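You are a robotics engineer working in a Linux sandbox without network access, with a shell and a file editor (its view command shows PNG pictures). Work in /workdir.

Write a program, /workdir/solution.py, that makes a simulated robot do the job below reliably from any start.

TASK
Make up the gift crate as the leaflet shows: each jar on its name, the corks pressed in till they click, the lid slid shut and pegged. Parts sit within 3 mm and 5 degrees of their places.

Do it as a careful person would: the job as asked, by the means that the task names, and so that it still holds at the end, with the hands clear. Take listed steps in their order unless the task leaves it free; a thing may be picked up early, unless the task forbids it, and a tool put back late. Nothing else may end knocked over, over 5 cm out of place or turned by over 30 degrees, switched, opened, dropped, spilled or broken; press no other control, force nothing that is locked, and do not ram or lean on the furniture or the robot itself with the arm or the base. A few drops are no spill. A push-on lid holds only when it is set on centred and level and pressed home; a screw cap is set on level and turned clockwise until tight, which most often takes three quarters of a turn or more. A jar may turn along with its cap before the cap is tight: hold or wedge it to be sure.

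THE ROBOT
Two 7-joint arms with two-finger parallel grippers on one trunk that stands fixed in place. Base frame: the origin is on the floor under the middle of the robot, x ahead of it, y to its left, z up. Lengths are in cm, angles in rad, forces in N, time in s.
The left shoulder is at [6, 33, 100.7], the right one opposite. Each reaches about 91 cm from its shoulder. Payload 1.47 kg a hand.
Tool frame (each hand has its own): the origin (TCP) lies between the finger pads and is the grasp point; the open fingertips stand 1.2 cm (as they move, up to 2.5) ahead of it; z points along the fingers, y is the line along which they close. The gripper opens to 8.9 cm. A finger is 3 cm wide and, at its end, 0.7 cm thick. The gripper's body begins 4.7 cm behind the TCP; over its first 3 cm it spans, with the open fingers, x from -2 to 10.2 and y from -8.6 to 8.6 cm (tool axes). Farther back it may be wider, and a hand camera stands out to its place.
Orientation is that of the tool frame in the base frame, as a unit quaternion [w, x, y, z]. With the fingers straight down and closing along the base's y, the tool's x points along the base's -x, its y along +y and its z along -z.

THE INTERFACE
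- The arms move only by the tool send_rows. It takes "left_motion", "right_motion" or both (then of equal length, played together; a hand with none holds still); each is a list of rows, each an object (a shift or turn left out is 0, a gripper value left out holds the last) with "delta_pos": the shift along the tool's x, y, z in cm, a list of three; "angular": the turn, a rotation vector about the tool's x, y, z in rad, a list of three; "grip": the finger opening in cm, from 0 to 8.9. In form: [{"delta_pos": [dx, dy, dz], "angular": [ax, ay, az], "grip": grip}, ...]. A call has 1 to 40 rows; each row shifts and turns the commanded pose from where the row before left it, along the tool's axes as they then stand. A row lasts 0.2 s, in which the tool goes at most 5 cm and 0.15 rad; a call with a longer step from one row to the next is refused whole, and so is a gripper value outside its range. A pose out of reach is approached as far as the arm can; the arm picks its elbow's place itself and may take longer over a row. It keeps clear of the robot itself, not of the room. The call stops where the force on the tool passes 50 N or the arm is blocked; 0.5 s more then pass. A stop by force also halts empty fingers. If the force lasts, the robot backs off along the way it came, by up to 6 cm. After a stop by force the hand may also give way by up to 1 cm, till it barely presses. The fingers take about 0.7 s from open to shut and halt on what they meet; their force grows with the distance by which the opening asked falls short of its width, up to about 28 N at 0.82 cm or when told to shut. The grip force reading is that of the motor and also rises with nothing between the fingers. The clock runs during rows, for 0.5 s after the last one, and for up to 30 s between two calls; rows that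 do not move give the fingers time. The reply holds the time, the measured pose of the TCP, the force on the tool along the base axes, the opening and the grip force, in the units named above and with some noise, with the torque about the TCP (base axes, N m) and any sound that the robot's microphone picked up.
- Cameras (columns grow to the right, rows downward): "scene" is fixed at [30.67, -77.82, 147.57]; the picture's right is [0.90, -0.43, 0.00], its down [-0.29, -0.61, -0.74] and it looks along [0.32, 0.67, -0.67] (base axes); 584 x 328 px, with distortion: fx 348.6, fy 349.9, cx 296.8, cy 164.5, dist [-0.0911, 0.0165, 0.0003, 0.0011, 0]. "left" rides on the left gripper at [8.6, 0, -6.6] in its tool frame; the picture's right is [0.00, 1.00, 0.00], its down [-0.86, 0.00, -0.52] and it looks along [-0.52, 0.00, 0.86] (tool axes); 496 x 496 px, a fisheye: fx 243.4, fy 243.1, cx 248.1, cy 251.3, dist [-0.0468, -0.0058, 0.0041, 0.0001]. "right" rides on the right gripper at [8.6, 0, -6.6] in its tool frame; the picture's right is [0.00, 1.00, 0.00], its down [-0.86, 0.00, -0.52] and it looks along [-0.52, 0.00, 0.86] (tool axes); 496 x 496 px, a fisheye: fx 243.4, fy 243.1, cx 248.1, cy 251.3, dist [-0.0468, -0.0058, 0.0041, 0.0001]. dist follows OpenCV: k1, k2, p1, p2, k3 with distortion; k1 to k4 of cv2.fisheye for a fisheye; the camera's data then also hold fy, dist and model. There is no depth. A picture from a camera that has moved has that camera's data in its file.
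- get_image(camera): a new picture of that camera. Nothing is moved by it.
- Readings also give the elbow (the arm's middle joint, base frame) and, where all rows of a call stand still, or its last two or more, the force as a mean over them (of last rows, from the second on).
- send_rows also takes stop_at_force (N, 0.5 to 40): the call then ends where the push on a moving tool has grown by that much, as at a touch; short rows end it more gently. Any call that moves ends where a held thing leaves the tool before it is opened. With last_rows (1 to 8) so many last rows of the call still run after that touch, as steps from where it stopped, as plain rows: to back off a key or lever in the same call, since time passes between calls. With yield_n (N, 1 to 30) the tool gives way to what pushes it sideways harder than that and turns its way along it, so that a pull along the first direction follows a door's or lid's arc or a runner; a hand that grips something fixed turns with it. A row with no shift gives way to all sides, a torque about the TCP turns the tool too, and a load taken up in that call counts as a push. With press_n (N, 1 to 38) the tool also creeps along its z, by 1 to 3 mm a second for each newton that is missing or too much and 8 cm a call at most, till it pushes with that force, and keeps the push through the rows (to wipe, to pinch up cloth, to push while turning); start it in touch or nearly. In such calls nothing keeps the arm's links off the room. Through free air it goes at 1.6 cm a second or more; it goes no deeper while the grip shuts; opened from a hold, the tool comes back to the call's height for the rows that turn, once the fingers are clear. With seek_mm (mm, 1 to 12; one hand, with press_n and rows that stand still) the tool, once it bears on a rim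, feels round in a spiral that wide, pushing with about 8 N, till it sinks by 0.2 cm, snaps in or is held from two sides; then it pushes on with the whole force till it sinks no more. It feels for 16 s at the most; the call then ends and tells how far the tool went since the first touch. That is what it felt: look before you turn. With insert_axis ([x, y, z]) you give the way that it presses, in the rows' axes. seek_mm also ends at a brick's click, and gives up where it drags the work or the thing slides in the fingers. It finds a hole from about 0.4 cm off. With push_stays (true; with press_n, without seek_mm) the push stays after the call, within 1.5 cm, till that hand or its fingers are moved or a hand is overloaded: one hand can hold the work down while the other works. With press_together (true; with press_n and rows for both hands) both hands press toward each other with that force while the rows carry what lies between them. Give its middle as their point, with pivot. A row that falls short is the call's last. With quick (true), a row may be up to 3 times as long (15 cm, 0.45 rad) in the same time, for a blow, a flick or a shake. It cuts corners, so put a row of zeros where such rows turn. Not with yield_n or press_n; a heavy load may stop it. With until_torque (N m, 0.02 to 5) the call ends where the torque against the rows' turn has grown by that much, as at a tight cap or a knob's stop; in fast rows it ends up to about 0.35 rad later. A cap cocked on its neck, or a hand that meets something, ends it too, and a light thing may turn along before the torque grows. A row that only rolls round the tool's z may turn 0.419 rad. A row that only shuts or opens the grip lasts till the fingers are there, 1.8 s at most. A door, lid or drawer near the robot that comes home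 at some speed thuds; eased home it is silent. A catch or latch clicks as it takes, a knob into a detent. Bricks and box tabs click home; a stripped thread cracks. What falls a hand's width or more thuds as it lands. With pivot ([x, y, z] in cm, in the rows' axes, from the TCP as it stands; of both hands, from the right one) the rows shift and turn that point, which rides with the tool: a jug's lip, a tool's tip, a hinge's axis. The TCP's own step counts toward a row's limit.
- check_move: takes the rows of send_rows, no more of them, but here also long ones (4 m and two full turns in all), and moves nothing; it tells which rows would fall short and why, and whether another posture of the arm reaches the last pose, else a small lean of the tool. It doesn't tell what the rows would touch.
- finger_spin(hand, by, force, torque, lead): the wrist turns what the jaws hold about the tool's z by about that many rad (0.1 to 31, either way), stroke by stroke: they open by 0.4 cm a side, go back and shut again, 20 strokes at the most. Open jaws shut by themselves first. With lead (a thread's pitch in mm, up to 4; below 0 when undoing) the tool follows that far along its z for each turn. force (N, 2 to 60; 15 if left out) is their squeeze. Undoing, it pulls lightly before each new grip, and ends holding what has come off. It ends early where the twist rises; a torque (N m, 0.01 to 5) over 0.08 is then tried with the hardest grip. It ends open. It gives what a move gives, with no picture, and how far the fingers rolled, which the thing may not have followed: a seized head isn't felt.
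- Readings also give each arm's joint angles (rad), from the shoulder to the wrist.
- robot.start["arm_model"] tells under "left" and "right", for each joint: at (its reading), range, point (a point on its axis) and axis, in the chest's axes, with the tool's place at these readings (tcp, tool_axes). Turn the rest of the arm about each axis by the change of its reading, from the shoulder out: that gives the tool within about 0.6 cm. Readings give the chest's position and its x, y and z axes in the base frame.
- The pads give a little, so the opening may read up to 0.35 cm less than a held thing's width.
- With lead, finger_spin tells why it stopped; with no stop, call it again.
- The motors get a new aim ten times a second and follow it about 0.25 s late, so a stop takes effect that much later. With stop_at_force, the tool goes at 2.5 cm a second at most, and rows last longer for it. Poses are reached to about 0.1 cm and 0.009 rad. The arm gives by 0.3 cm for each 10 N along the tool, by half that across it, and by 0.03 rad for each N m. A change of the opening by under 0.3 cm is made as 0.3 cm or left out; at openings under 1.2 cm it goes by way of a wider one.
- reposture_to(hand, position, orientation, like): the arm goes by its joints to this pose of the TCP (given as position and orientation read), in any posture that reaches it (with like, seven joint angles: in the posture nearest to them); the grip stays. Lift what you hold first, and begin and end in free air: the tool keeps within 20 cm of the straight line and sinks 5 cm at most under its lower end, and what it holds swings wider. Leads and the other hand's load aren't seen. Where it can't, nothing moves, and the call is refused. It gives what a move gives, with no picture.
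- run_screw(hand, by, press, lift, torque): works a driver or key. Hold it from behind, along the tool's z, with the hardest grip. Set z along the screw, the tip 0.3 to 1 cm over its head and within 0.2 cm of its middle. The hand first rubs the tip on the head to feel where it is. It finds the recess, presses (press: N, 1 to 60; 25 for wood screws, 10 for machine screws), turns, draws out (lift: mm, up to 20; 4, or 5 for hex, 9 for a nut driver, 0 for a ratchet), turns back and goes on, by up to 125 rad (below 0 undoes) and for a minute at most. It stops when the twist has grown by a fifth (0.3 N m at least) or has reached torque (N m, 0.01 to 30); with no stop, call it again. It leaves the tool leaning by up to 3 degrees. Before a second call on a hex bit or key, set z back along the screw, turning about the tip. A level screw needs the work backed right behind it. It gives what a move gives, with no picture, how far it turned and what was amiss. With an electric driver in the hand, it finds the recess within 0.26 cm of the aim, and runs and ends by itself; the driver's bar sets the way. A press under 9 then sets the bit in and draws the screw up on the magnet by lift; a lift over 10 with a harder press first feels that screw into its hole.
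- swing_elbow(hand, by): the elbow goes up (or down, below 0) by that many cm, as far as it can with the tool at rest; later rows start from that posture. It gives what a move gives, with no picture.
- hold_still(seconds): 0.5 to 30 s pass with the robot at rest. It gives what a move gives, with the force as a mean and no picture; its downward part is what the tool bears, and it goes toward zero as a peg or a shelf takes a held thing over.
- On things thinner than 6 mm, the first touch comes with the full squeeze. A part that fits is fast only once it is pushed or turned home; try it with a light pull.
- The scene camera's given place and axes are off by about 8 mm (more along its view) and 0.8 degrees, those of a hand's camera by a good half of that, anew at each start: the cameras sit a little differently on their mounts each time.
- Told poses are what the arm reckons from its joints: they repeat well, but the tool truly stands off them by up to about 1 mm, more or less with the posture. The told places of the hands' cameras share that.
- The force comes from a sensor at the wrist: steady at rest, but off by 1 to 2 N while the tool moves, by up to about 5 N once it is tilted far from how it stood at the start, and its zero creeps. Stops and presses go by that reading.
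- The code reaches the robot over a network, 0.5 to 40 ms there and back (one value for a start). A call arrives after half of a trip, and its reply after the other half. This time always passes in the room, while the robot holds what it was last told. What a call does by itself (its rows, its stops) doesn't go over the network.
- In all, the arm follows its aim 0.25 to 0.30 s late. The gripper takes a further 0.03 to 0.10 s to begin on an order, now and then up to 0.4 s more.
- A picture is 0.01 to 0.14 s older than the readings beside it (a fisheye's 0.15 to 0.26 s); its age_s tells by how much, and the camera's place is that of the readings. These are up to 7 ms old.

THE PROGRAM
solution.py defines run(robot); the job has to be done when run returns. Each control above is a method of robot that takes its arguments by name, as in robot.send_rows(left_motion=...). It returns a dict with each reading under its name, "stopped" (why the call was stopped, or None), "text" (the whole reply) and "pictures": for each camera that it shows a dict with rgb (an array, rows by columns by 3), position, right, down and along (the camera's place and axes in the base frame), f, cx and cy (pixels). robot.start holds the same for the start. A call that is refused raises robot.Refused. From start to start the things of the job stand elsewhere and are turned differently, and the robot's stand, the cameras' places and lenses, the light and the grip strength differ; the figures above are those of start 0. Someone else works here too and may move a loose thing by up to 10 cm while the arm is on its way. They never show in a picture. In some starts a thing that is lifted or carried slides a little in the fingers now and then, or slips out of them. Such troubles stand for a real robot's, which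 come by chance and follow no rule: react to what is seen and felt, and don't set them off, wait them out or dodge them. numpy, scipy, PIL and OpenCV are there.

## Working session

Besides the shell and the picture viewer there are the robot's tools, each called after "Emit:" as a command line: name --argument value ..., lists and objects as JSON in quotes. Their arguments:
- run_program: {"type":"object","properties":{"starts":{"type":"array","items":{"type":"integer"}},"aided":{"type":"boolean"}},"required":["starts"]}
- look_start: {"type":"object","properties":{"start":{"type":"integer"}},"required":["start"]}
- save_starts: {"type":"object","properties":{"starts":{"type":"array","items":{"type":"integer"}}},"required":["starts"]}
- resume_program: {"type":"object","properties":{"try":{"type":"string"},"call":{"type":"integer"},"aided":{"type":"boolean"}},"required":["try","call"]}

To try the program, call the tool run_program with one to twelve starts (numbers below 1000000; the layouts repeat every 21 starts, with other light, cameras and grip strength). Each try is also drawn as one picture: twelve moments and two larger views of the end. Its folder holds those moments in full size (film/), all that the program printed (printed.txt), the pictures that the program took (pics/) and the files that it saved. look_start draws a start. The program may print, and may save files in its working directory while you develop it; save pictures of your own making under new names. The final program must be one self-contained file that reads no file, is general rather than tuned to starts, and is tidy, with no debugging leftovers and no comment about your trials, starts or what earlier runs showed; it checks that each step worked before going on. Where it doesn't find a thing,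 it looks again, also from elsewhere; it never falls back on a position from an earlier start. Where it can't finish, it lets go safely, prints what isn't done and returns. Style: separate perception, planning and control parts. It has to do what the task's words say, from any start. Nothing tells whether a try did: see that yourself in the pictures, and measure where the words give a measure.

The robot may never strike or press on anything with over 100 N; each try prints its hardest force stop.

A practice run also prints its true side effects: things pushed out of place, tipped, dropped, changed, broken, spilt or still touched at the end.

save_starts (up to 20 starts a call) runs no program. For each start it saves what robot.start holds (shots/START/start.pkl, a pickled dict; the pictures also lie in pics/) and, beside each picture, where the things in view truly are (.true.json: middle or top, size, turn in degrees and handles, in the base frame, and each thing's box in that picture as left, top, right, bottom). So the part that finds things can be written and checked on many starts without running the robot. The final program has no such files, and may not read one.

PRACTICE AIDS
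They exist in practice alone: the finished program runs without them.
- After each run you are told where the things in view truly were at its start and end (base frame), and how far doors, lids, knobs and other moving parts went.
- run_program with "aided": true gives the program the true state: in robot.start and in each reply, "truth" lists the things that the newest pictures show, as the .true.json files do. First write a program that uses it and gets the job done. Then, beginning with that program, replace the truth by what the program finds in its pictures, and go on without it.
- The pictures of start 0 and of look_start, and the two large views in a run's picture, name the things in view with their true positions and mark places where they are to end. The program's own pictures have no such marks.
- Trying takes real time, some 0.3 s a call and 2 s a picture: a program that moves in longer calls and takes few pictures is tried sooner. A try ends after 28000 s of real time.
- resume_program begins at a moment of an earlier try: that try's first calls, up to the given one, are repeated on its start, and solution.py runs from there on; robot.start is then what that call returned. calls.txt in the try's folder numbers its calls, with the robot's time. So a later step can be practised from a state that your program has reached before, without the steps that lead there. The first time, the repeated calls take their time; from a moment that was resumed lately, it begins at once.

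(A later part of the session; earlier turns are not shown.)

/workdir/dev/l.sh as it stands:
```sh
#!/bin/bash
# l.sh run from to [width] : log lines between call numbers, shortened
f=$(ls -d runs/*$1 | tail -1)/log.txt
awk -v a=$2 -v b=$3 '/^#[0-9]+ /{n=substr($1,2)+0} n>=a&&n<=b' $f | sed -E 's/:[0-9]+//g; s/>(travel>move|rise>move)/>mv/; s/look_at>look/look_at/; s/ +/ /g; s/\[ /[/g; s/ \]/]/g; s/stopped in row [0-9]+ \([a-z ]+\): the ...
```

View /workdir/v/a.png

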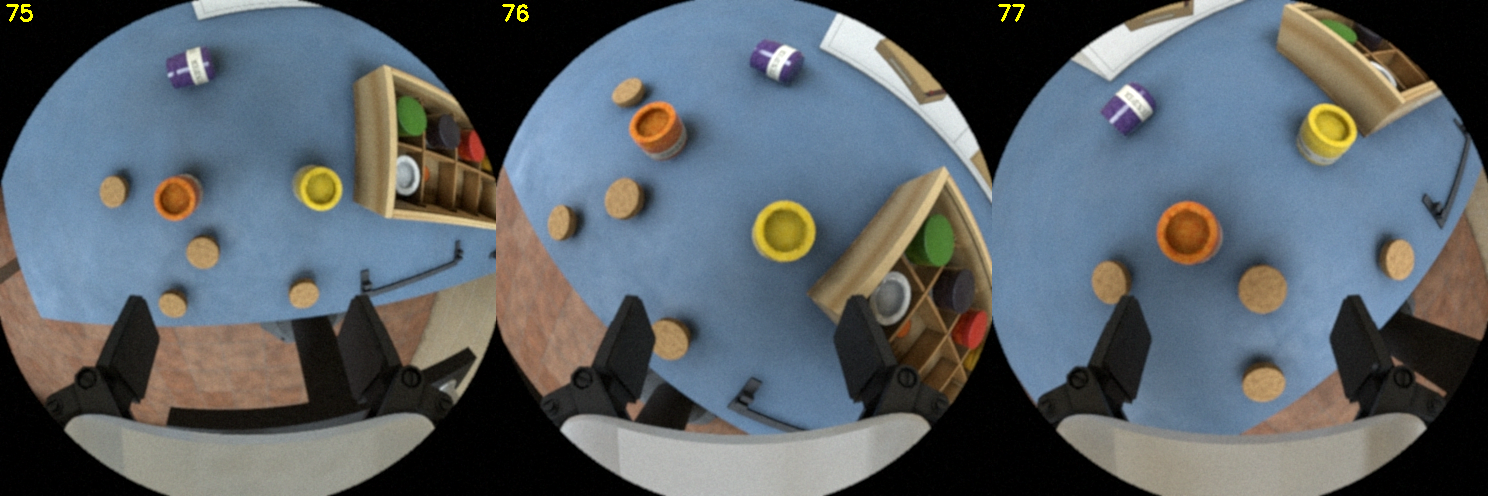

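```bash
cd /workdir && dev/l.sh 017_start8 56 118 160 | grep -v "fit " | cut -c1-140 | head -70; sed -n '150,158p' runs/017_start8/calls.txt | cut -c1-200
```

```text
#56 PIC 21 r bring_crate_near>locate>look_at 
 plan_rigid right c0.0 [0 -6.8 8.68] [0 0 0] to [72.13 -3.72 74] 0.0s
#57 112s r take>look>mv p[65.36 -3.93 86.43] a[-88 0 0] F[-0.3 -0.4 0] w2.24 g0.0 
#58 PIC 22 r bring_crate_near>take>look 
#59 114s r bring_crate_near>take>move p[65.42 -3.81 84.87] a[-88 0 0] F[-0.3 -0.3 0.1] w2.24 g0.0 
#60 117s r bring_crate_near>take>creep p[65.37 -3.84 82.74] a[-89 0 -0] F[-0.3 -0.5 0.2] w2.24 g0.2 
#61 118s r bring_crate_near>take>grip p[65.34 -3.79 82.76] a[-88 0 -0] F[-0.4 0.4 0.3] w0.8 g27.8 
#62 120s r bring_crate_near>creep p[65.38 -4.4 82.78] a[-84 0 -0] F[-0.4 0.3 0.1] w0.8 g27.4 
#63 121s r bring_crate_near>leave>grip p[65.38 -4.4 82.78] a[-83 0 -0] F[-0.1 -0.4 -0.1] w1.96 g0.1 
#64 123s r bring_crate_near>leave>mv p[65.39 -4.42 85.71] a[-83 0 -0] F[-0.2 -0.3 -0.2] w1.96 g0.1 
#65 127s r look_at>mv p[65.03 -5.3 88.08] a[12 10 -0] F[-0.4 -0.2 0] w8.87 g0.1 
#66 PIC 23 r bring_crate_near>locate>look_at 
STEP 5 the long divider after call 66
#67 130s r look_at>mv p[49.85 -10.7 88.44] a[12 10 -0] F[-0.3 -0.1 0.1] w8.87 g0.1 
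#68 PIC 24 r fit_divider>locate>look_at 
 plan_rigid left c0.3 [-0.84 0 4.61] [0 20 0] to [72.09 -3.8 74.6] 0.0s
#69 133s r use>park>mv p[57.97 -42.02 96.04] a[0 6 0] F[-0.2 0 -0.3] w8.87 g0.1 
#70 138s l take>look>mv p[56.74 -8.23 83.27] a[-67 20 0] F[0.1 0.2 -0.2] w2.03 g0.0 
#71 PIC 25 l fit_divider>take>look 
#72 139s l fit_divider>take>move p[56.81 -8.04 81.78] a[-68 20 0] F[0.1 0.1 0.3] w2.03 g0.0 
#73 143s l fit_divider>take>creep p[56.79 -8.02 79.01] a[-68 20 0] F[0.1 0.1 0] w2.03 g0.1 
#74 144s l fit_divider>take>grip p[56.8 -8.02 79.01] a[-68 20 0] F[0.2 0.2 0] w0.29 g25.6 
#75 146s l fit_divider>mv p[56.8 -8.04 81.54] a[-68 20 0] F[0 0.2 -0.4] w0.29 g25.6 
#76 150s l hover>look>mv p[71.76 -3 87.47] a[-67 20 0] F[0.1 0.3 -0.2] w0.29 g25.4 
#77 PIC 26 l fit_divider>hover>look held long divider off [0.2 -0.08 0.04] tilt 0
#78 154s r check_hold>look>mv p[55.57 -11.46 86.07] a[25 51 0] F[-1.6 0 -0.6] w8.87 g0.0 
#79 PIC 27 r fit_divider>hover>check_hold>look held long divider off [0.2 -0.08 0.04] tilt 0
#80 155s l fit_divider>hover>move p[71.84 -2.7 87.75] a[-67 20 0] F[0.1 0 -0.4] w0.29 g25.1 
#81 158s l fit_divider>creep p[71.85 -2.74 84.04] a[-67 20 0] F[0.3 0.4 -0.2] w0.29 g25.6 
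#82 161s l fit_divider>creep p[72.12 -2.68 84.07] a[-84 20 -0] F[0.2 0.3 -0.3] w0.29 g25.0 
#83 PIC 28 l fit_divider>look held long divider off [0.03 -0.01 0.27] tilt 0
#84 162s l fit_divider>move p[72.07 -2.61 84.08] a[-84 20 -0] F[0.3 -0.8 -0.1] w0.29 g25.2 
#85 166s l fit_divider>lower>creep p[72.1 -2.56 79.92] a[-84 20 -0] F[0.2 0.2 -0.1] w0.29 g25.1 
#86 169s l fit_divider>lower>creep p[72.1 -2.58 79.2] a[-84 20 -0] F[0.4 -0.3 1.3] w0.29 g25.4 
#87 170s l fit_divider>leave>grip p[72.09 -2.58 79.11] a[-84 20 -0] F[0.3 0.2 0.1] w1.6 g0.1 
#88 172s l fit_divider>leave>mv p[72.1 -2.61 82.11] a[-84 20 -0] F[0.2 0.2 -0.2] w1.6 g0.3 
STEP 6 short divider 1 after call 88
#89 176s l use>park>mv p[58.03 42.04 95.93] a[0 6 0] F[0.4 0.2 0] w1.6 g0.2 
#90 179s r look_at>mv p[50.24 -35.59 88.51] a[-2 10 0] F[-0.4 0.1 -0.2] w8.87 g0.1 
#91 PIC 29 r fit_divider>locate>look_at 
 plan_rigid right c0.4 [-3.21 0 4.37] [0 5 0] to [71.56 2.82 74.6] 0.0s
#92 181s r take>look>mv p[54.35 -35.68 83.14] a[-2 5 -0] F[-0.4 0.2 -0.2] w1.96 g0.1 
#93 PIC 30 r fit_divider>take>look 
#94 183s r fit_divider>take>move p[54.37 -35.7 81.66] a[-2 5 -0] F[-0.3 -0.1 0.1] w1.96 g0.1 
#95 186s r fit_divider>take>creep p[54.38 -35.68 78.89] a[-2 5 -0] F[-0.4 -0.3 -0.1] w1.96 g0.0 
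#96 188s r fit_divider>take>grip p[54.38 -35.68 78.89] a[-3 5 -0] F[-0.5 -0.2 -0.1] w0.29 g24.4 
#97 190s r fit_divider>mv p[54.4 -35.65 81.33] a[-3 5 -0] F[-0.2 -0.1 -0.6] w0.29 g24.2 
#98 194s r hover>look>mv p[62.13 -15.88 87.36] a[17 5 -0] F[-0.5 0.2 -0.3] w0.29 g25.0 
PRINT Trouble with short divider 1: a move of the right arm was refused: it found no way there; nothing moved.
STEP 6 short divider 1 after call 98
#99 198s r let_go>set_down>mv p[54.36 -35.68 81.83] a[-2 5 -0] F[-0.5 0 -0.3] w0.29 g24.8 
#100 202s l check_hold>look>mv p[55.96 -17.67 84.83] a[-85 51 0] F[0.1 -0.2 -0.5] w1.6 g0.0 
#101 204s l check_hold>look>mv p[55.95 -17.7 80.51] a[-85 52 0] F[0 0.1 -0.2] w8.87 g0.1 
#102 PIC 31 l let_go>set_down>check_hold>look held short divider off [0.15 -0.08 0.06] tilt 0
#103 205s r let_go>set_down>move p[54.37 -35.69 81.84] a[-2 5 -0] F[-0.5 0.1 -0.3] w0.29 g24.7 
#104 208s r let_go>set_down>creep p[54.4 -35.73 79.25] a[-2 5 -0] F[-0.1 0 -0.2] w0.29 g24.8 
#105 210s r let_go>set_down>creep p[54.43 -35.72 78.89] a[-2 5 -0] F[-0.4 0.1 0.2] w0.29 g24.1 TOUCH
#106 212s r let_go>set_down>leave>grip p[54.43 -35.72 78.89] a[-2 5 -0] F[-0.3 -0.1 0.2] w1.67 g0.0 
#107 214s r set_down>leave>mv p[54.38 -35.72 81.89] a[-2 5 -0] F[-0.7 -0.2 -0.4] w1.67 g0.1 
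#108 216s r let_go>park>mv p[58.02 -42.02 96.05] a[0 6 0] F[-0.5 -0.1 -0.3] w1.67 g0.1 
#109 221s l use>park>mv p[58.11 42.04 95.94] a[0 6 0] F[0.2 0.1 0] w8.87 g0.0 
#110 223s r look_at>mv p[50.24 -35.68 88.44] a[-1 10 -0] F[-0.2 -0.2 -0.3] w8.87 g0.1 
#111 PIC 32 r fit_divider>locate>look_at 
 plan_rigid right c0.4 [-3.21 0 4.37] [0 5 0] to [71.56 2.82 74.6] 0.0s
#112 225s r take>look>mv p[54.44 -35.72 83.16] a[-3 5 0] F[-0.2 -0.1 -0.1] w1.96 g0.1 
#113 PIC 33 r fit_divider>take>look 
#114 226s r fit_divider>take>move p[54.42 -35.75 81.67] a[-3 5 -0] F[-0.4 -0.1 -0.1] w1.96 g0.0 
#115 230s r fit_divider>take>creep p[54.4 -35.71 78.85] a[-3 5 -0] F[-0.4 -0.1 -0.2] w1.96 g0.1 
#116 231s r fit_divider>take>grip p[54.4 -35.71 78.85] a[-3 5 -0] F[-0.4 0 -0.1] w0.29 g25.2 
#117 233s r fit_divider>mv p[54.39 -35.74 81.38] a[-3 5 -0] F[-0.5 -0.1 -0.4] w0.29 g24.7 
150 307.0 s get_image
151 308.8 s send_rows
152 312.0 s send_rows
153 313.4 s send_rows
154 315.5 s send_rows
155 319.1 s send_rows
156 323.3 s send_rows
157 328.1 s send_rows
158 328.2 s get_image
```

```bash
cd /workdir && wc -l src/*.py dev/*.py && ls runs && cat dev/b.sh dev/l.sh
```

```text
    14 src/00_head.py
   204 src/10_geometry.py
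   191 src/20_kit.py
   344 src/30_perception.py
   100 src/35_scene.py
   327 src/40_planning.py
   159 src/50_control.py
   104 src/55_survey.py
   345 src/60_job.py
    47 dev/ba.py
    63 dev/base.py
    39 dev/cam.py
    29 dev/collect.py
    23 dev/common.py
    40 dev/e1.py
    16 dev/e2.py
     8 dev/ed.py
    59 dev/lib.py
   100 dev/log.py
    19 dev/m1.py
    37 dev/m2.py
     6 dev/pv.py
    13 dev/show.py
    17 dev/skip.py
    24 dev/t.py
    19 dev/t_cal.py
    42 dev/t_det.py
     5 dev/t_ov.py
    15 dev/t_plan.py
     3 dev/topng.py
  2412 total
002_start1
003_start0
004_start0
005_start0
006_start1
007_start10
007_start12
007_start16
007_start18
007_start3
007_start4
007_start5
007_start6
007_start7
007_start8
008_start1
008_start4
009_start1
009_start7
010_start1
011_start1
012_start9
013_start9
014_start1
014_start4
014_start9
015_start0
015_start2
015_start3
015_start4
015_start5
015_start6
015_start7
015_start8
016_start4
016_start6
017_start11
017_start13
017_start14
017_start15
017_start17
017_start19
017_start2
017_start23
017_start3
017_start6
017_start7
017_start8
#!/bin/bash
cd /workdir; cat src/*.py $(for a in "$@"; do echo dev/$a.py; done) > solution.py; python3 -m py_compile solution.py
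#!/bin/bash
# l.sh run from to [width] : log lines between call numbers, shortened
f=$(ls -d runs/*$1 | tail -1)/log.txt
awk -v a=$2 -v b=$3 '/^#[0-9]+ /{n=substr($1,2)+0} n>=a&&n<=b' $f | sed -E 's/:[0-9]+//g; s/>(travel>move|rise>move)/>mv/; s/look_at>look/look_at/; s/ +/ /g; s/\[ /[/g; s/ \]/]/g; s/stopped in row [0-9]+ \([a-z ]+\): the force on the tool changed.*/TOUCH/; s/ (r|l) [a-z_]+>([a-z_]+>[a-z_>]+)/ \1 \2/; s/-0\. /0 /g; s/\. / /g; s/\.\]/]/g' | cut -c1-${4:-170}
```

```bash
cd /workdir && cat src/00_head.py src/10_geometry.py src/20_kit.py
```

```text
"""Makes up the gift crate: dividers, jars, corks, lid and pegs, in the leaflet's order.

The file has these parts: geometry and the robot's build, the kit's shapes, perception,
planning, control, and the job itself. Lengths are in cm, angles in rad, forces in N.
"""
import re
from itertools import product

import cv2
import numpy as np
from scipy import ndimage
from scipy.optimize import least_squares
from scipy.spatial import ConvexHull
from scipy.spatial.transform import Rotation
# ======================================================================================
# Geometry: frames and solids
# ======================================================================================

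UP = np.array([0.0, 0.0, 1.0])


def unit(v):
    return v / (np.linalg.norm(v, axis=-1, keepdims=True) + 1e-12)


def wrap(angle, period=2 * np.pi):
    return (angle + period / 2) % period - period / 2


def turn(vector):
    """Rotation matrix of a rotation vector."""
    return Rotation.from_rotvec(vector).as_matrix()


def turn_z(angle):
    c, s = np.cos(angle), np.sin(angle)
    return np.array([[c, -s, 0.0], [s, c, 0.0], [0.0, 0.0, 1.0]])


def turned(points, axes):
    """One copy of the points for each of a stack of orientations."""
    return points @ np.swapaxes(axes, -1, -2)


def turn_vector(matrix):
    return Rotation.from_matrix(matrix).as_rotvec()


def heading(v):
    return float(np.arctan2(v[1], v[0]))


class Frame:
    """A rigid pose: origin p and axes R. Calling it maps local points outward."""

    def __init__(self, p=(0.0, 0.0, 0.0), R=None):
        self.p = np.array(p, float)
        self.R = np.eye(3) if R is None else np.array(R, float)

    @staticmethod
    def upright(x, y, z, yaw=0.0):
        return Frame((x, y, z), turn_z(yaw))

    def __call__(self, points):
        return np.asarray(points, float) @ self.R.T + self.p

    def __matmul__(self, other):
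        return Frame(self(other.p), self.R @ other.R)

    def local(self, points):
        return (np.asarray(points, float) - self.p) @ self.R

    def inverse(self):
        return Frame(-self.p @ self.R, self.R.T)

    def shifted(self, vector):
        return Frame(self.p + vector, self.R)

    def raised(self, height):
        return self.shifted(UP * height)

    def nudged(self, step):
        """The frame after a shift step[:3] and a turn step[3:6] in its own axes."""
        return self @ Frame(step[:3], turn(step[3:6]))

    @property
    def yaw(self):
        return heading(self.R[:, 0])

    @property
    def tilt(self):
        return float(np.arccos(np.clip(self.R[2, 2], -1.0, 1.0)))


class Solid:
    """A box, or a cylinder along z (round=True), given by its middle and half sizes."""

    def __init__(self, frame, half, round=False):
        self.frame, self.half, self.round = frame, np.array(half, float), round

    @staticmethod
    def box(xs, ys, zs):
        low, high = np.sort([xs, ys, zs]).T
        return Solid(Frame((low + high) / 2), (high - low) / 2)

    @staticmethod
    def cylinder(radius, zs):
        return Solid(Frame((0, 0, np.mean(zs))), (radius, radius, (zs[1] - zs[0]) / 2), True)

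    def placed(self, frame):
        return Solid(frame @ self.frame, self.half, self.round)

    def grown(self, by):
        return Solid(self.frame, self.half + by, self.round)

    def hides(self, eye, points):
        """Which points lie behind this solid, seen from the eye."""
        o = self.frame.local(eye)
        d = self.frame.local(points) - o
        d = np.where(np.abs(d) < 1e-9, 1e-9, d)
        half = self.half
        a, b = (-half - o) / d, (half - o) / d
        enter, leave = np.minimum(a, b).max(-1), np.maximum(a, b).min(-1)
        if self.round:
            dd, od = (d[..., :2] ** 2).sum(-1), d[..., :2] @ o[:2]
            root = np.sqrt(np.maximum(od ** 2 - dd * (o[:2] @ o[:2] - half[0] ** 2), 0))
            enter, leave = np.maximum(enter, (-od - root) / dd), np.minimum(leave, (root - od) / dd)
        return (enter < leave) & (leave > 0) & (enter < 1)

    def corners(self):
        if self.round:
            return self.frame(np.vstack([ring(self.half[0], z, 32) for z in (-self.half[2], self.half[2])]))
        return self.frame(np.array(list(product((-1, 1), repeat=3))) * self.half)


def ring(radius, z, count=48):
    a = np.linspace(0, 2 * np.pi, count, endpoint=False)
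    return np.stack([radius * np.cos(a), radius * np.sin(a), np.full(count, float(z))], 1)


def line(a, b, spacing):
    a, b = np.array(a, float), np.array(b, float)
    return np.linspace(a, b, max(2, int(np.ceil(np.linalg.norm(b - a) / spacing)) + 1))


# ======================================================================================
# The robot's build
# ======================================================================================

SIDES = ("left", "right")
SHOULDER = {"left": np.array([6.0, 33.0, 100.7]), "right": np.array([6.0, -33.0, 100.7])}
WRIST_BEHIND, WRIST_ASIDE = 24.7, 7.6    # the wrist's centre, from the TCP and the tool's axis
MAX_STRETCH = 63.6                       # shoulder to wrist centre, short of a straight elbow
WIDE_OPEN = 8.9
TIP_THICK, TIP_LONG = 0.72, 0.75         # the thin end of a finger
FINGER_THICK, FINGER_LONG = 1.36, 3.95   # the finger up to where its link slants outward
LENS = np.array([8.6, 0.0, -6.6])        # hand camera in the tool frame
LENS_AXIS = unit(np.array([-0.52, 0.0, 0.86]))
FINGERS_DOWN = np.diag([1.0, -1.0, -1.0])


def tool_axes(yaw, lean=0.0, roll=0.0):
    """Fingers down with the camera towards yaw; lean swings the fingertips that way too."""
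    return turn(np.multiply.outer(yaw, UP)) @ turn([roll, -lean, 0.0]) @ FINGERS_DOWN


def tool_angles(R):
    """The yaw, lean and roll that tool_axes turns into R."""
    m = R @ FINGERS_DOWN
    yaw = np.arctan2(m[1, 0] - m[0, 1], m[0, 0] + m[1, 1])
    swing = turn_vector(turn_z(-yaw) @ m)
    return np.array([yaw, -swing[1], swing[0]])


def bearing(side, point):
    """Direction from a shoulder to a point."""
    return heading(np.asarray(point)[:2] - SHOULDER[side][:2])


def stretch(side, p, R):
    """How far the wrist's centre has to be from the shoulder; takes stacks of poses too."""
    axis = R[..., 2]
    wrist = p - WRIST_BEHIND * axis - SHOULDER[side]
    along = (wrist * axis).sum(-1)
    aside = np.linalg.norm(wrist - along[..., None] * axis, axis=-1)
    return np.hypot(along, aside - WRIST_ASIDE)


def tip_ahead(opening):
    """How far the fingertips stand ahead of the TCP; their links swing them forward."""
    return np.sqrt(5.5 ** 2 - (opening / 2 - 0.9) ** 2) - 3.0


def gripper_solids(opening):
    """The gripper in its tool frame, as far as it gets into its camera's way."""
    tip, inner = tip_ahead(opening), opening / 2
    solids = [Solid.box((-2.3, 3.3), (-5.6, 5.6), (-22.0, -4.1))]
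    for s in (-1, 1):
        solids += [Solid.box((-1.5, 1.5), (s * inner, s * (inner + TIP_THICK)), (tip - TIP_LONG, tip)),
                   Solid.box((-1.5, 1.5), (s * inner, s * (inner + FINGER_THICK)), (tip - 7.0, tip - TIP_LONG)),
                   Solid(Frame((0, s * (inner + 2.5), tip - 6.0), turn([s * 0.86, 0, 0])), (1.4, 1.0, 2.8))]
    return solids


def gripper_points(opening):
    """Points on the edges of the gripper that could touch something, from the middle of its tips."""
    inner, body = opening / 2, -4.2 - tip_ahead(opening)
    profile = [(0.0, 0.0), (TIP_THICK, 0.0), (FINGER_THICK, -TIP_LONG), (FINGER_THICK, -FINGER_LONG),
               (FINGER_THICK + 3.2, -FINGER_LONG - 3.2)]
    parts = []
    for s in (-1, 1):
        corners = np.array([[(x, s * (inner + y), z) for y, z in profile] for x in (-1.5, 1.5)])
        parts += [line(corners[0, k], corners[1, k], 0.4) for k in range(4)]
        parts += [line(edge[k], edge[k + 1], 0.45)[1:] for edge in corners for k in (2, 3)]
    for xs, half, z in (((-2.6, 3.4), 5.6, body), ((6.6, 10.5), 2.4, body - 1.4), ((-5.8, -2.6), 2.1, body - 3.0)):
        loop = [(xs[0], -half, z), (xs[1], -half, z), (xs[1], half, z), (xs[0], half, z)]
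        parts += [line(loop[k - 1], loop[k], 0.9)[1:] for k in range(4)]
    return np.vstack(parts)
# ======================================================================================
# The kit: shapes and colours of its parts, each in a frame under its middle
# ======================================================================================

TABLE_TOP = 74.0
TABLE_RGB = np.array([86.0, 109.0, 132.0])
# Colour under the light that gives the table TABLE_RGB, and the spread of its tone.
COLOURS = {
    "table": (TABLE_RGB, (0.10, 0.10, 1.2)),
    "wood": ((150, 126, 84), (0.16, 0.25, 1.0)),
    "cork": ((140, 113, 77), (0.12, 0.18, 0.7)),
    "bar": ((84, 57, 41), (0.13, 0.16, 0.5)),
    "hole": ((30, 24, 18), (0.30, 0.40, 0.5)),
    "pesto": ((71, 116, 50), (0.20, 0.35, 0.9)),
    "olive": ((45, 44, 47), (0.08, 0.09, 0.35)),
    "pepper": ((133, 42, 33), (0.25, 0.25, 0.9)),
    "honey": ((170, 143, 56), (0.12, 0.28, 0.7)),
    "salt": ((176, 182, 184), (0.07, 0.08, 0.33)),
    "chilli": ((160, 96, 40), (0.18, 0.35, 0.8)),
    "juniper": ((60, 48, 86), (0.16, 0.22, 0.8)),
    "saffron": ((168, 150, 44), (0.12, 0.35, 0.8)),
}
BACK_ROW = ("pesto", "olive", "pepper", "honey")
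FRONT_ROW = ("salt", "chilli", "juniper", "saffron")

# The crate's x runs towards its low end, where the lid goes in; its y points to the back.
PITCH = 6.4
FLOOR, RIM, SILL = 0.6, 7.4, 6.3
GUIDE_TOP = 4.5
CELLS = {name: np.array([PITCH * (i - 1.5), y, FLOOR])
         for row, y in ((BACK_ROW, PITCH / 2), (FRONT_ROW, -PITCH / 2)) for i, name in enumerate(row)}
HOLES = [np.array([13.6, y, SILL]) for y in (4.0, -4.0)]
DIVIDER_HEIGHT, STAND_LIFT = 3.6, 0.4
LID_PLATE, BAR_X, BAR_TOP = 0.42, 12.76, 1.93
CAPPED_HEIGHT, OPEN_HEIGHT = 5.3, 4.2
CORK_RADIUS, CORK_PLUG, CORK_HEIGHT = 1.76, 0.75, 1.9
PEG_SHANK, PEG_HEIGHT = 3.1, 4.5


class Outline:
    """The silhouette of a convex set of points; it may be known to show one colour against another."""

    def __init__(self, points, inside=None, outside="table", spot=False):
        self.points, self.spot = np.asarray(points, float), spot
        self.colours = (inside, outside) if inside else None

    def trace(self, eye, spacing):
        """Points on the silhouette seen from the eye, and the way it runs at each."""
        ahead = unit(self.points.mean(0) - eye)
        across = unit(np.cross(ahead, [0.31, 0.57, 0.76]))
        rays = self.points - eye
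        flat = rays @ np.stack([across, np.cross(ahead, across)], 1) / np.maximum(rays @ ahead, 1e-3)[:, None]
        loop = self.points[ConvexHull(flat, qhull_options="QJ").vertices]
        return sample_segments(loop, np.roll(loop, -1, 0), spacing)


class Edges:
    """The border of a flat upward face, given anticlockwise from above, with sides left out."""

    spot = False

    def __init__(self, corners, z, inside, outside="table", sides=None):
        loop = np.c_[corners, np.full(len(corners), z)]
        sides = list(range(len(loop))) if sides is None else list(sides)
        self.starts, self.ends = loop[sides], np.roll(loop, -1, 0)[sides]
        self.colours = (inside, outside)

    def trace(self, eye, spacing):
        points, ways = sample_segments(self.starts, self.ends, spacing)
        return points, -ways


def sample_segments(starts, ends, spacing):
    lengths = np.linalg.norm(ends - starts, axis=1)
    bounds = np.r_[0, np.cumsum(lengths)]
    count = max(16, int(bounds[-1] / spacing))
    at = (np.arange(count) + 0.5) * bounds[-1] / count
    index = np.searchsorted(bounds, at) - 1
    ways = unit(ends - starts)[index]
    return starts[index] + ways * (at - bounds[index])[:, None], ways


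def rectangle(xs, ys):
    return np.array([(xs[0], ys[0]), (xs[1], ys[0]), (xs[1], ys[1]), (xs[0], ys[1])], float)


def lathe(*profile):
    return np.vstack([ring(radius, z) for radius, z in profile])


def prism(corners, zs):
    return np.vstack([np.c_[corners, np.full(len(corners), z)] for z in zs])


class Shape:
    """A kind of part: its colour, plan and heights for the search, its contours and its solids.

    The contours show from above while it stands; the silhouette shows from any side and on any ground.
    """

    def __init__(self, colour, plan, heights, contours, solids, silhouette=None, stand=(), min_score=0.5):
        self.colour, self.plan, self.heights, self.min_score = colour, np.array(plan, float), heights, min_score
        self.contours, self.silhouette, self.solids = contours, silhouette or contours, solids
        self.stand, self.lift = stand, STAND_LIFT if stand else 0.0
        self.round = len(plan) > 8
        self.radius = float(np.linalg.norm(self.plan, axis=1).max())
        self.width = self.grip_width = float(np.ptp(self.plan, axis=0).min())
        corners = np.c_[self.plan, np.zeros(len(plan))]
        self.underside = np.vstack([line(corners[k - 1], corners[k], 0.5)[1:] for k in range(len(plan))])


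def name_dots():
    return [Outline(ring(1.1, 0) + CELLS[name] + (0, 0.8, 0), name, "wood", spot=True) for name in CELLS]


def crate_shape():
    outer, inner = rectangle((-13.6, 14.4), (-7.2, 7.2)), rectangle((-12.8, 12.0), (-6.4, 6.4))
    contours = [Edges(outer, RIM, "wood", sides=(0, 2, 3)),
                Edges(inner[::-1], RIM, "wood", "hole", sides=(0, 2, 3)),
                Edges(rectangle((12.8, 14.4), (-6.2, 6.2)), SILL, "wood", sides=(1,)),
                Edges(rectangle((12.8, 14.4), (-6.2, 6.2)), SILL, "wood", "hole", sides=(3,))]
    contours += [Outline(ring(0.36, 0) + hole, "hole", "wood", spot=True) for hole in HOLES]
    solids = [Solid.box((-13.6, 14.4), (-7.2, 7.2), (0, FLOOR)),
              Solid.box((-13.6, -12.8), (-7.2, 7.2), (0, RIM)),
              Solid.box((12.8, 14.4), (-7.2, 7.2), (0, SILL)),
              Solid.box((-13.6, 14.4), (6.4, 7.2), (0, RIM)),
              Solid.box((-13.6, 14.4), (-7.2, -6.4), (0, RIM))]
    for s in (-1, 1):
        solids += [Solid.box((x - 0.6, x + 0.6), (s * 5.6, s * 6.4), (0, GUIDE_TOP)) for x in (-PITCH, 0, PITCH)]
        solids += [Solid.box((s * 12.0, s * 12.8), (-0.6, 0.6), (0, GUIDE_TOP))]
    return Shape("wood", outer, (0, RIM), contours + name_dots(), solids, min_score=0.28)


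def divider_shape(length, clips_at):
    half, top = length / 2, DIVIDER_HEIGHT
    side = [(-half, 0), (half, 0), (half, top - 0.3), (half - 0.3, top), (0.3 - half, top), (-half, top - 0.3)]
    points = [(x, y, z) for x, z in side for y in (-0.15, 0.15)]
    stand = [Solid.box((x - 0.9, x + 0.9), (-2.3, 2.3), (-STAND_LIFT, 1.1)) for x in (-clips_at, clips_at)]
    stand.append(Solid.box((-clips_at, clips_at), (-0.5, 0.5), (-STAND_LIFT, 0.0)))
    return Shape("wood", rectangle((-half, half), (-0.15, 0.15)), (0, top), [Outline(points, "wood")],
                 [Solid.box((-half, half), (-0.15, 0.15), (0, top))], [Outline(points)], stand, 0.38)


def jar_shape(name):
    if name in BACK_ROW:
        top, radius, rings = CAPPED_HEIGHT, 2.08, [ring(2.08, CAPPED_HEIGHT - 0.11)]
    else:
        top, radius, rings = OPEN_HEIGHT, 2.02, [ring(2.0, OPEN_HEIGHT - 0.06), ring(1.46, OPEN_HEIGHT - 0.2)]
    body = np.vstack([lathe((1.95, 0.0), (2.1, 0.3), (2.1, 3.0)), rings[0]])
    return Shape(name, ring(radius, 0, 24)[:, :2], (2.2, top), [Outline(points) for points in rings],
                 [Solid.cylinder(2.1, (0, top))], [Outline(body)] + [Outline(points) for points in rings])


def cork_shape():
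    top = ring(CORK_RADIUS, CORK_HEIGHT)
    head = np.vstack([ring(CORK_RADIUS, CORK_PLUG), top])
    plug = lathe((1.35, 0.0), (1.42, CORK_PLUG))
    solids = [Solid.cylinder(CORK_RADIUS, (CORK_PLUG, CORK_HEIGHT)), Solid.cylinder(1.4, (0, CORK_PLUG))]
    return Shape("cork", top[::2, :2], (CORK_PLUG, CORK_HEIGHT), [Outline(top)], solids,
                 [Outline(head), Outline(top), Outline(plug)], min_score=0.6)


def lid_shape():
    plate = [(-13.53, 6.4), (-13.53, -6.4), (-12.7, -6.72), (11.95, -6.72), (11.95, 6.72), (-12.7, 6.72)]
    contours = [Edges(plate, LID_PLATE, "wood", sides=(0, 2, 4)),
                Edges(plate, LID_PLATE, "wood", "bar", sides=(3,)),
                Edges(rectangle((12.0, 13.6), (-6.3, 6.3)), BAR_TOP, "bar", sides=(0, 1, 2)),
                Edges(rectangle((-10.35, 8.74), (-4.53, 4.53)), LID_PLATE, "wood", "wood")]
    contours += [Outline(ring(0.36, BAR_TOP) + (BAR_X, hole[1], 0), "hole", "bar", spot=True) for hole in HOLES]
    solids = [Solid.box((-13.6, 12.0), (-6.75, 6.75), (0, LID_PLATE)),
              Solid.box((12.0, 13.6), (-6.25, 6.25), (0, BAR_TOP))]
    return Shape("wood", rectangle((-13.6, 12.0), (-6.75, 6.75)), (0, LID_PLATE), contours, solids)


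def peg_shape():
    head = lathe((0.8, PEG_SHANK), (0.8, PEG_HEIGHT - 0.12), (0.7, PEG_HEIGHT))
    shank = lathe((0.15, 0.0), (0.25, 0.25), (0.25, PEG_SHANK))
    solids = [Solid.cylinder(0.8, (PEG_SHANK, PEG_HEIGHT)), Solid.cylinder(0.25, (0, PEG_SHANK))]
    return Shape("pepper", ring(0.8, 0, 16)[:, :2], (PEG_SHANK, PEG_HEIGHT), [Outline(head)], solids,
                 [Outline(head), Outline(shank)], [Solid.cylinder(2.9, (-STAND_LIFT, 2.0))], 0.42)


def leaflet_solids():
    """The leaflet leans back from its foot; x runs along the foot and y away from the robot."""
    return [Solid.box((-22.0, 22.0), (0.47 * z - 0.5, 18.0), (z, z + 1.5)) for z in np.arange(0.0, 27.0, 1.5)]


CRATE, LID, CORK, PEG = crate_shape(), lid_shape(), cork_shape(), peg_shape()
LID.grip_width, CRATE.grip_width = 1.6, 0.8
LONG_DIVIDER, SHORT_DIVIDER = divider_shape(25.5, 9.6), divider_shape(12.7, 4.2)
JARS = {name: jar_shape(name) for name in CELLS}
```

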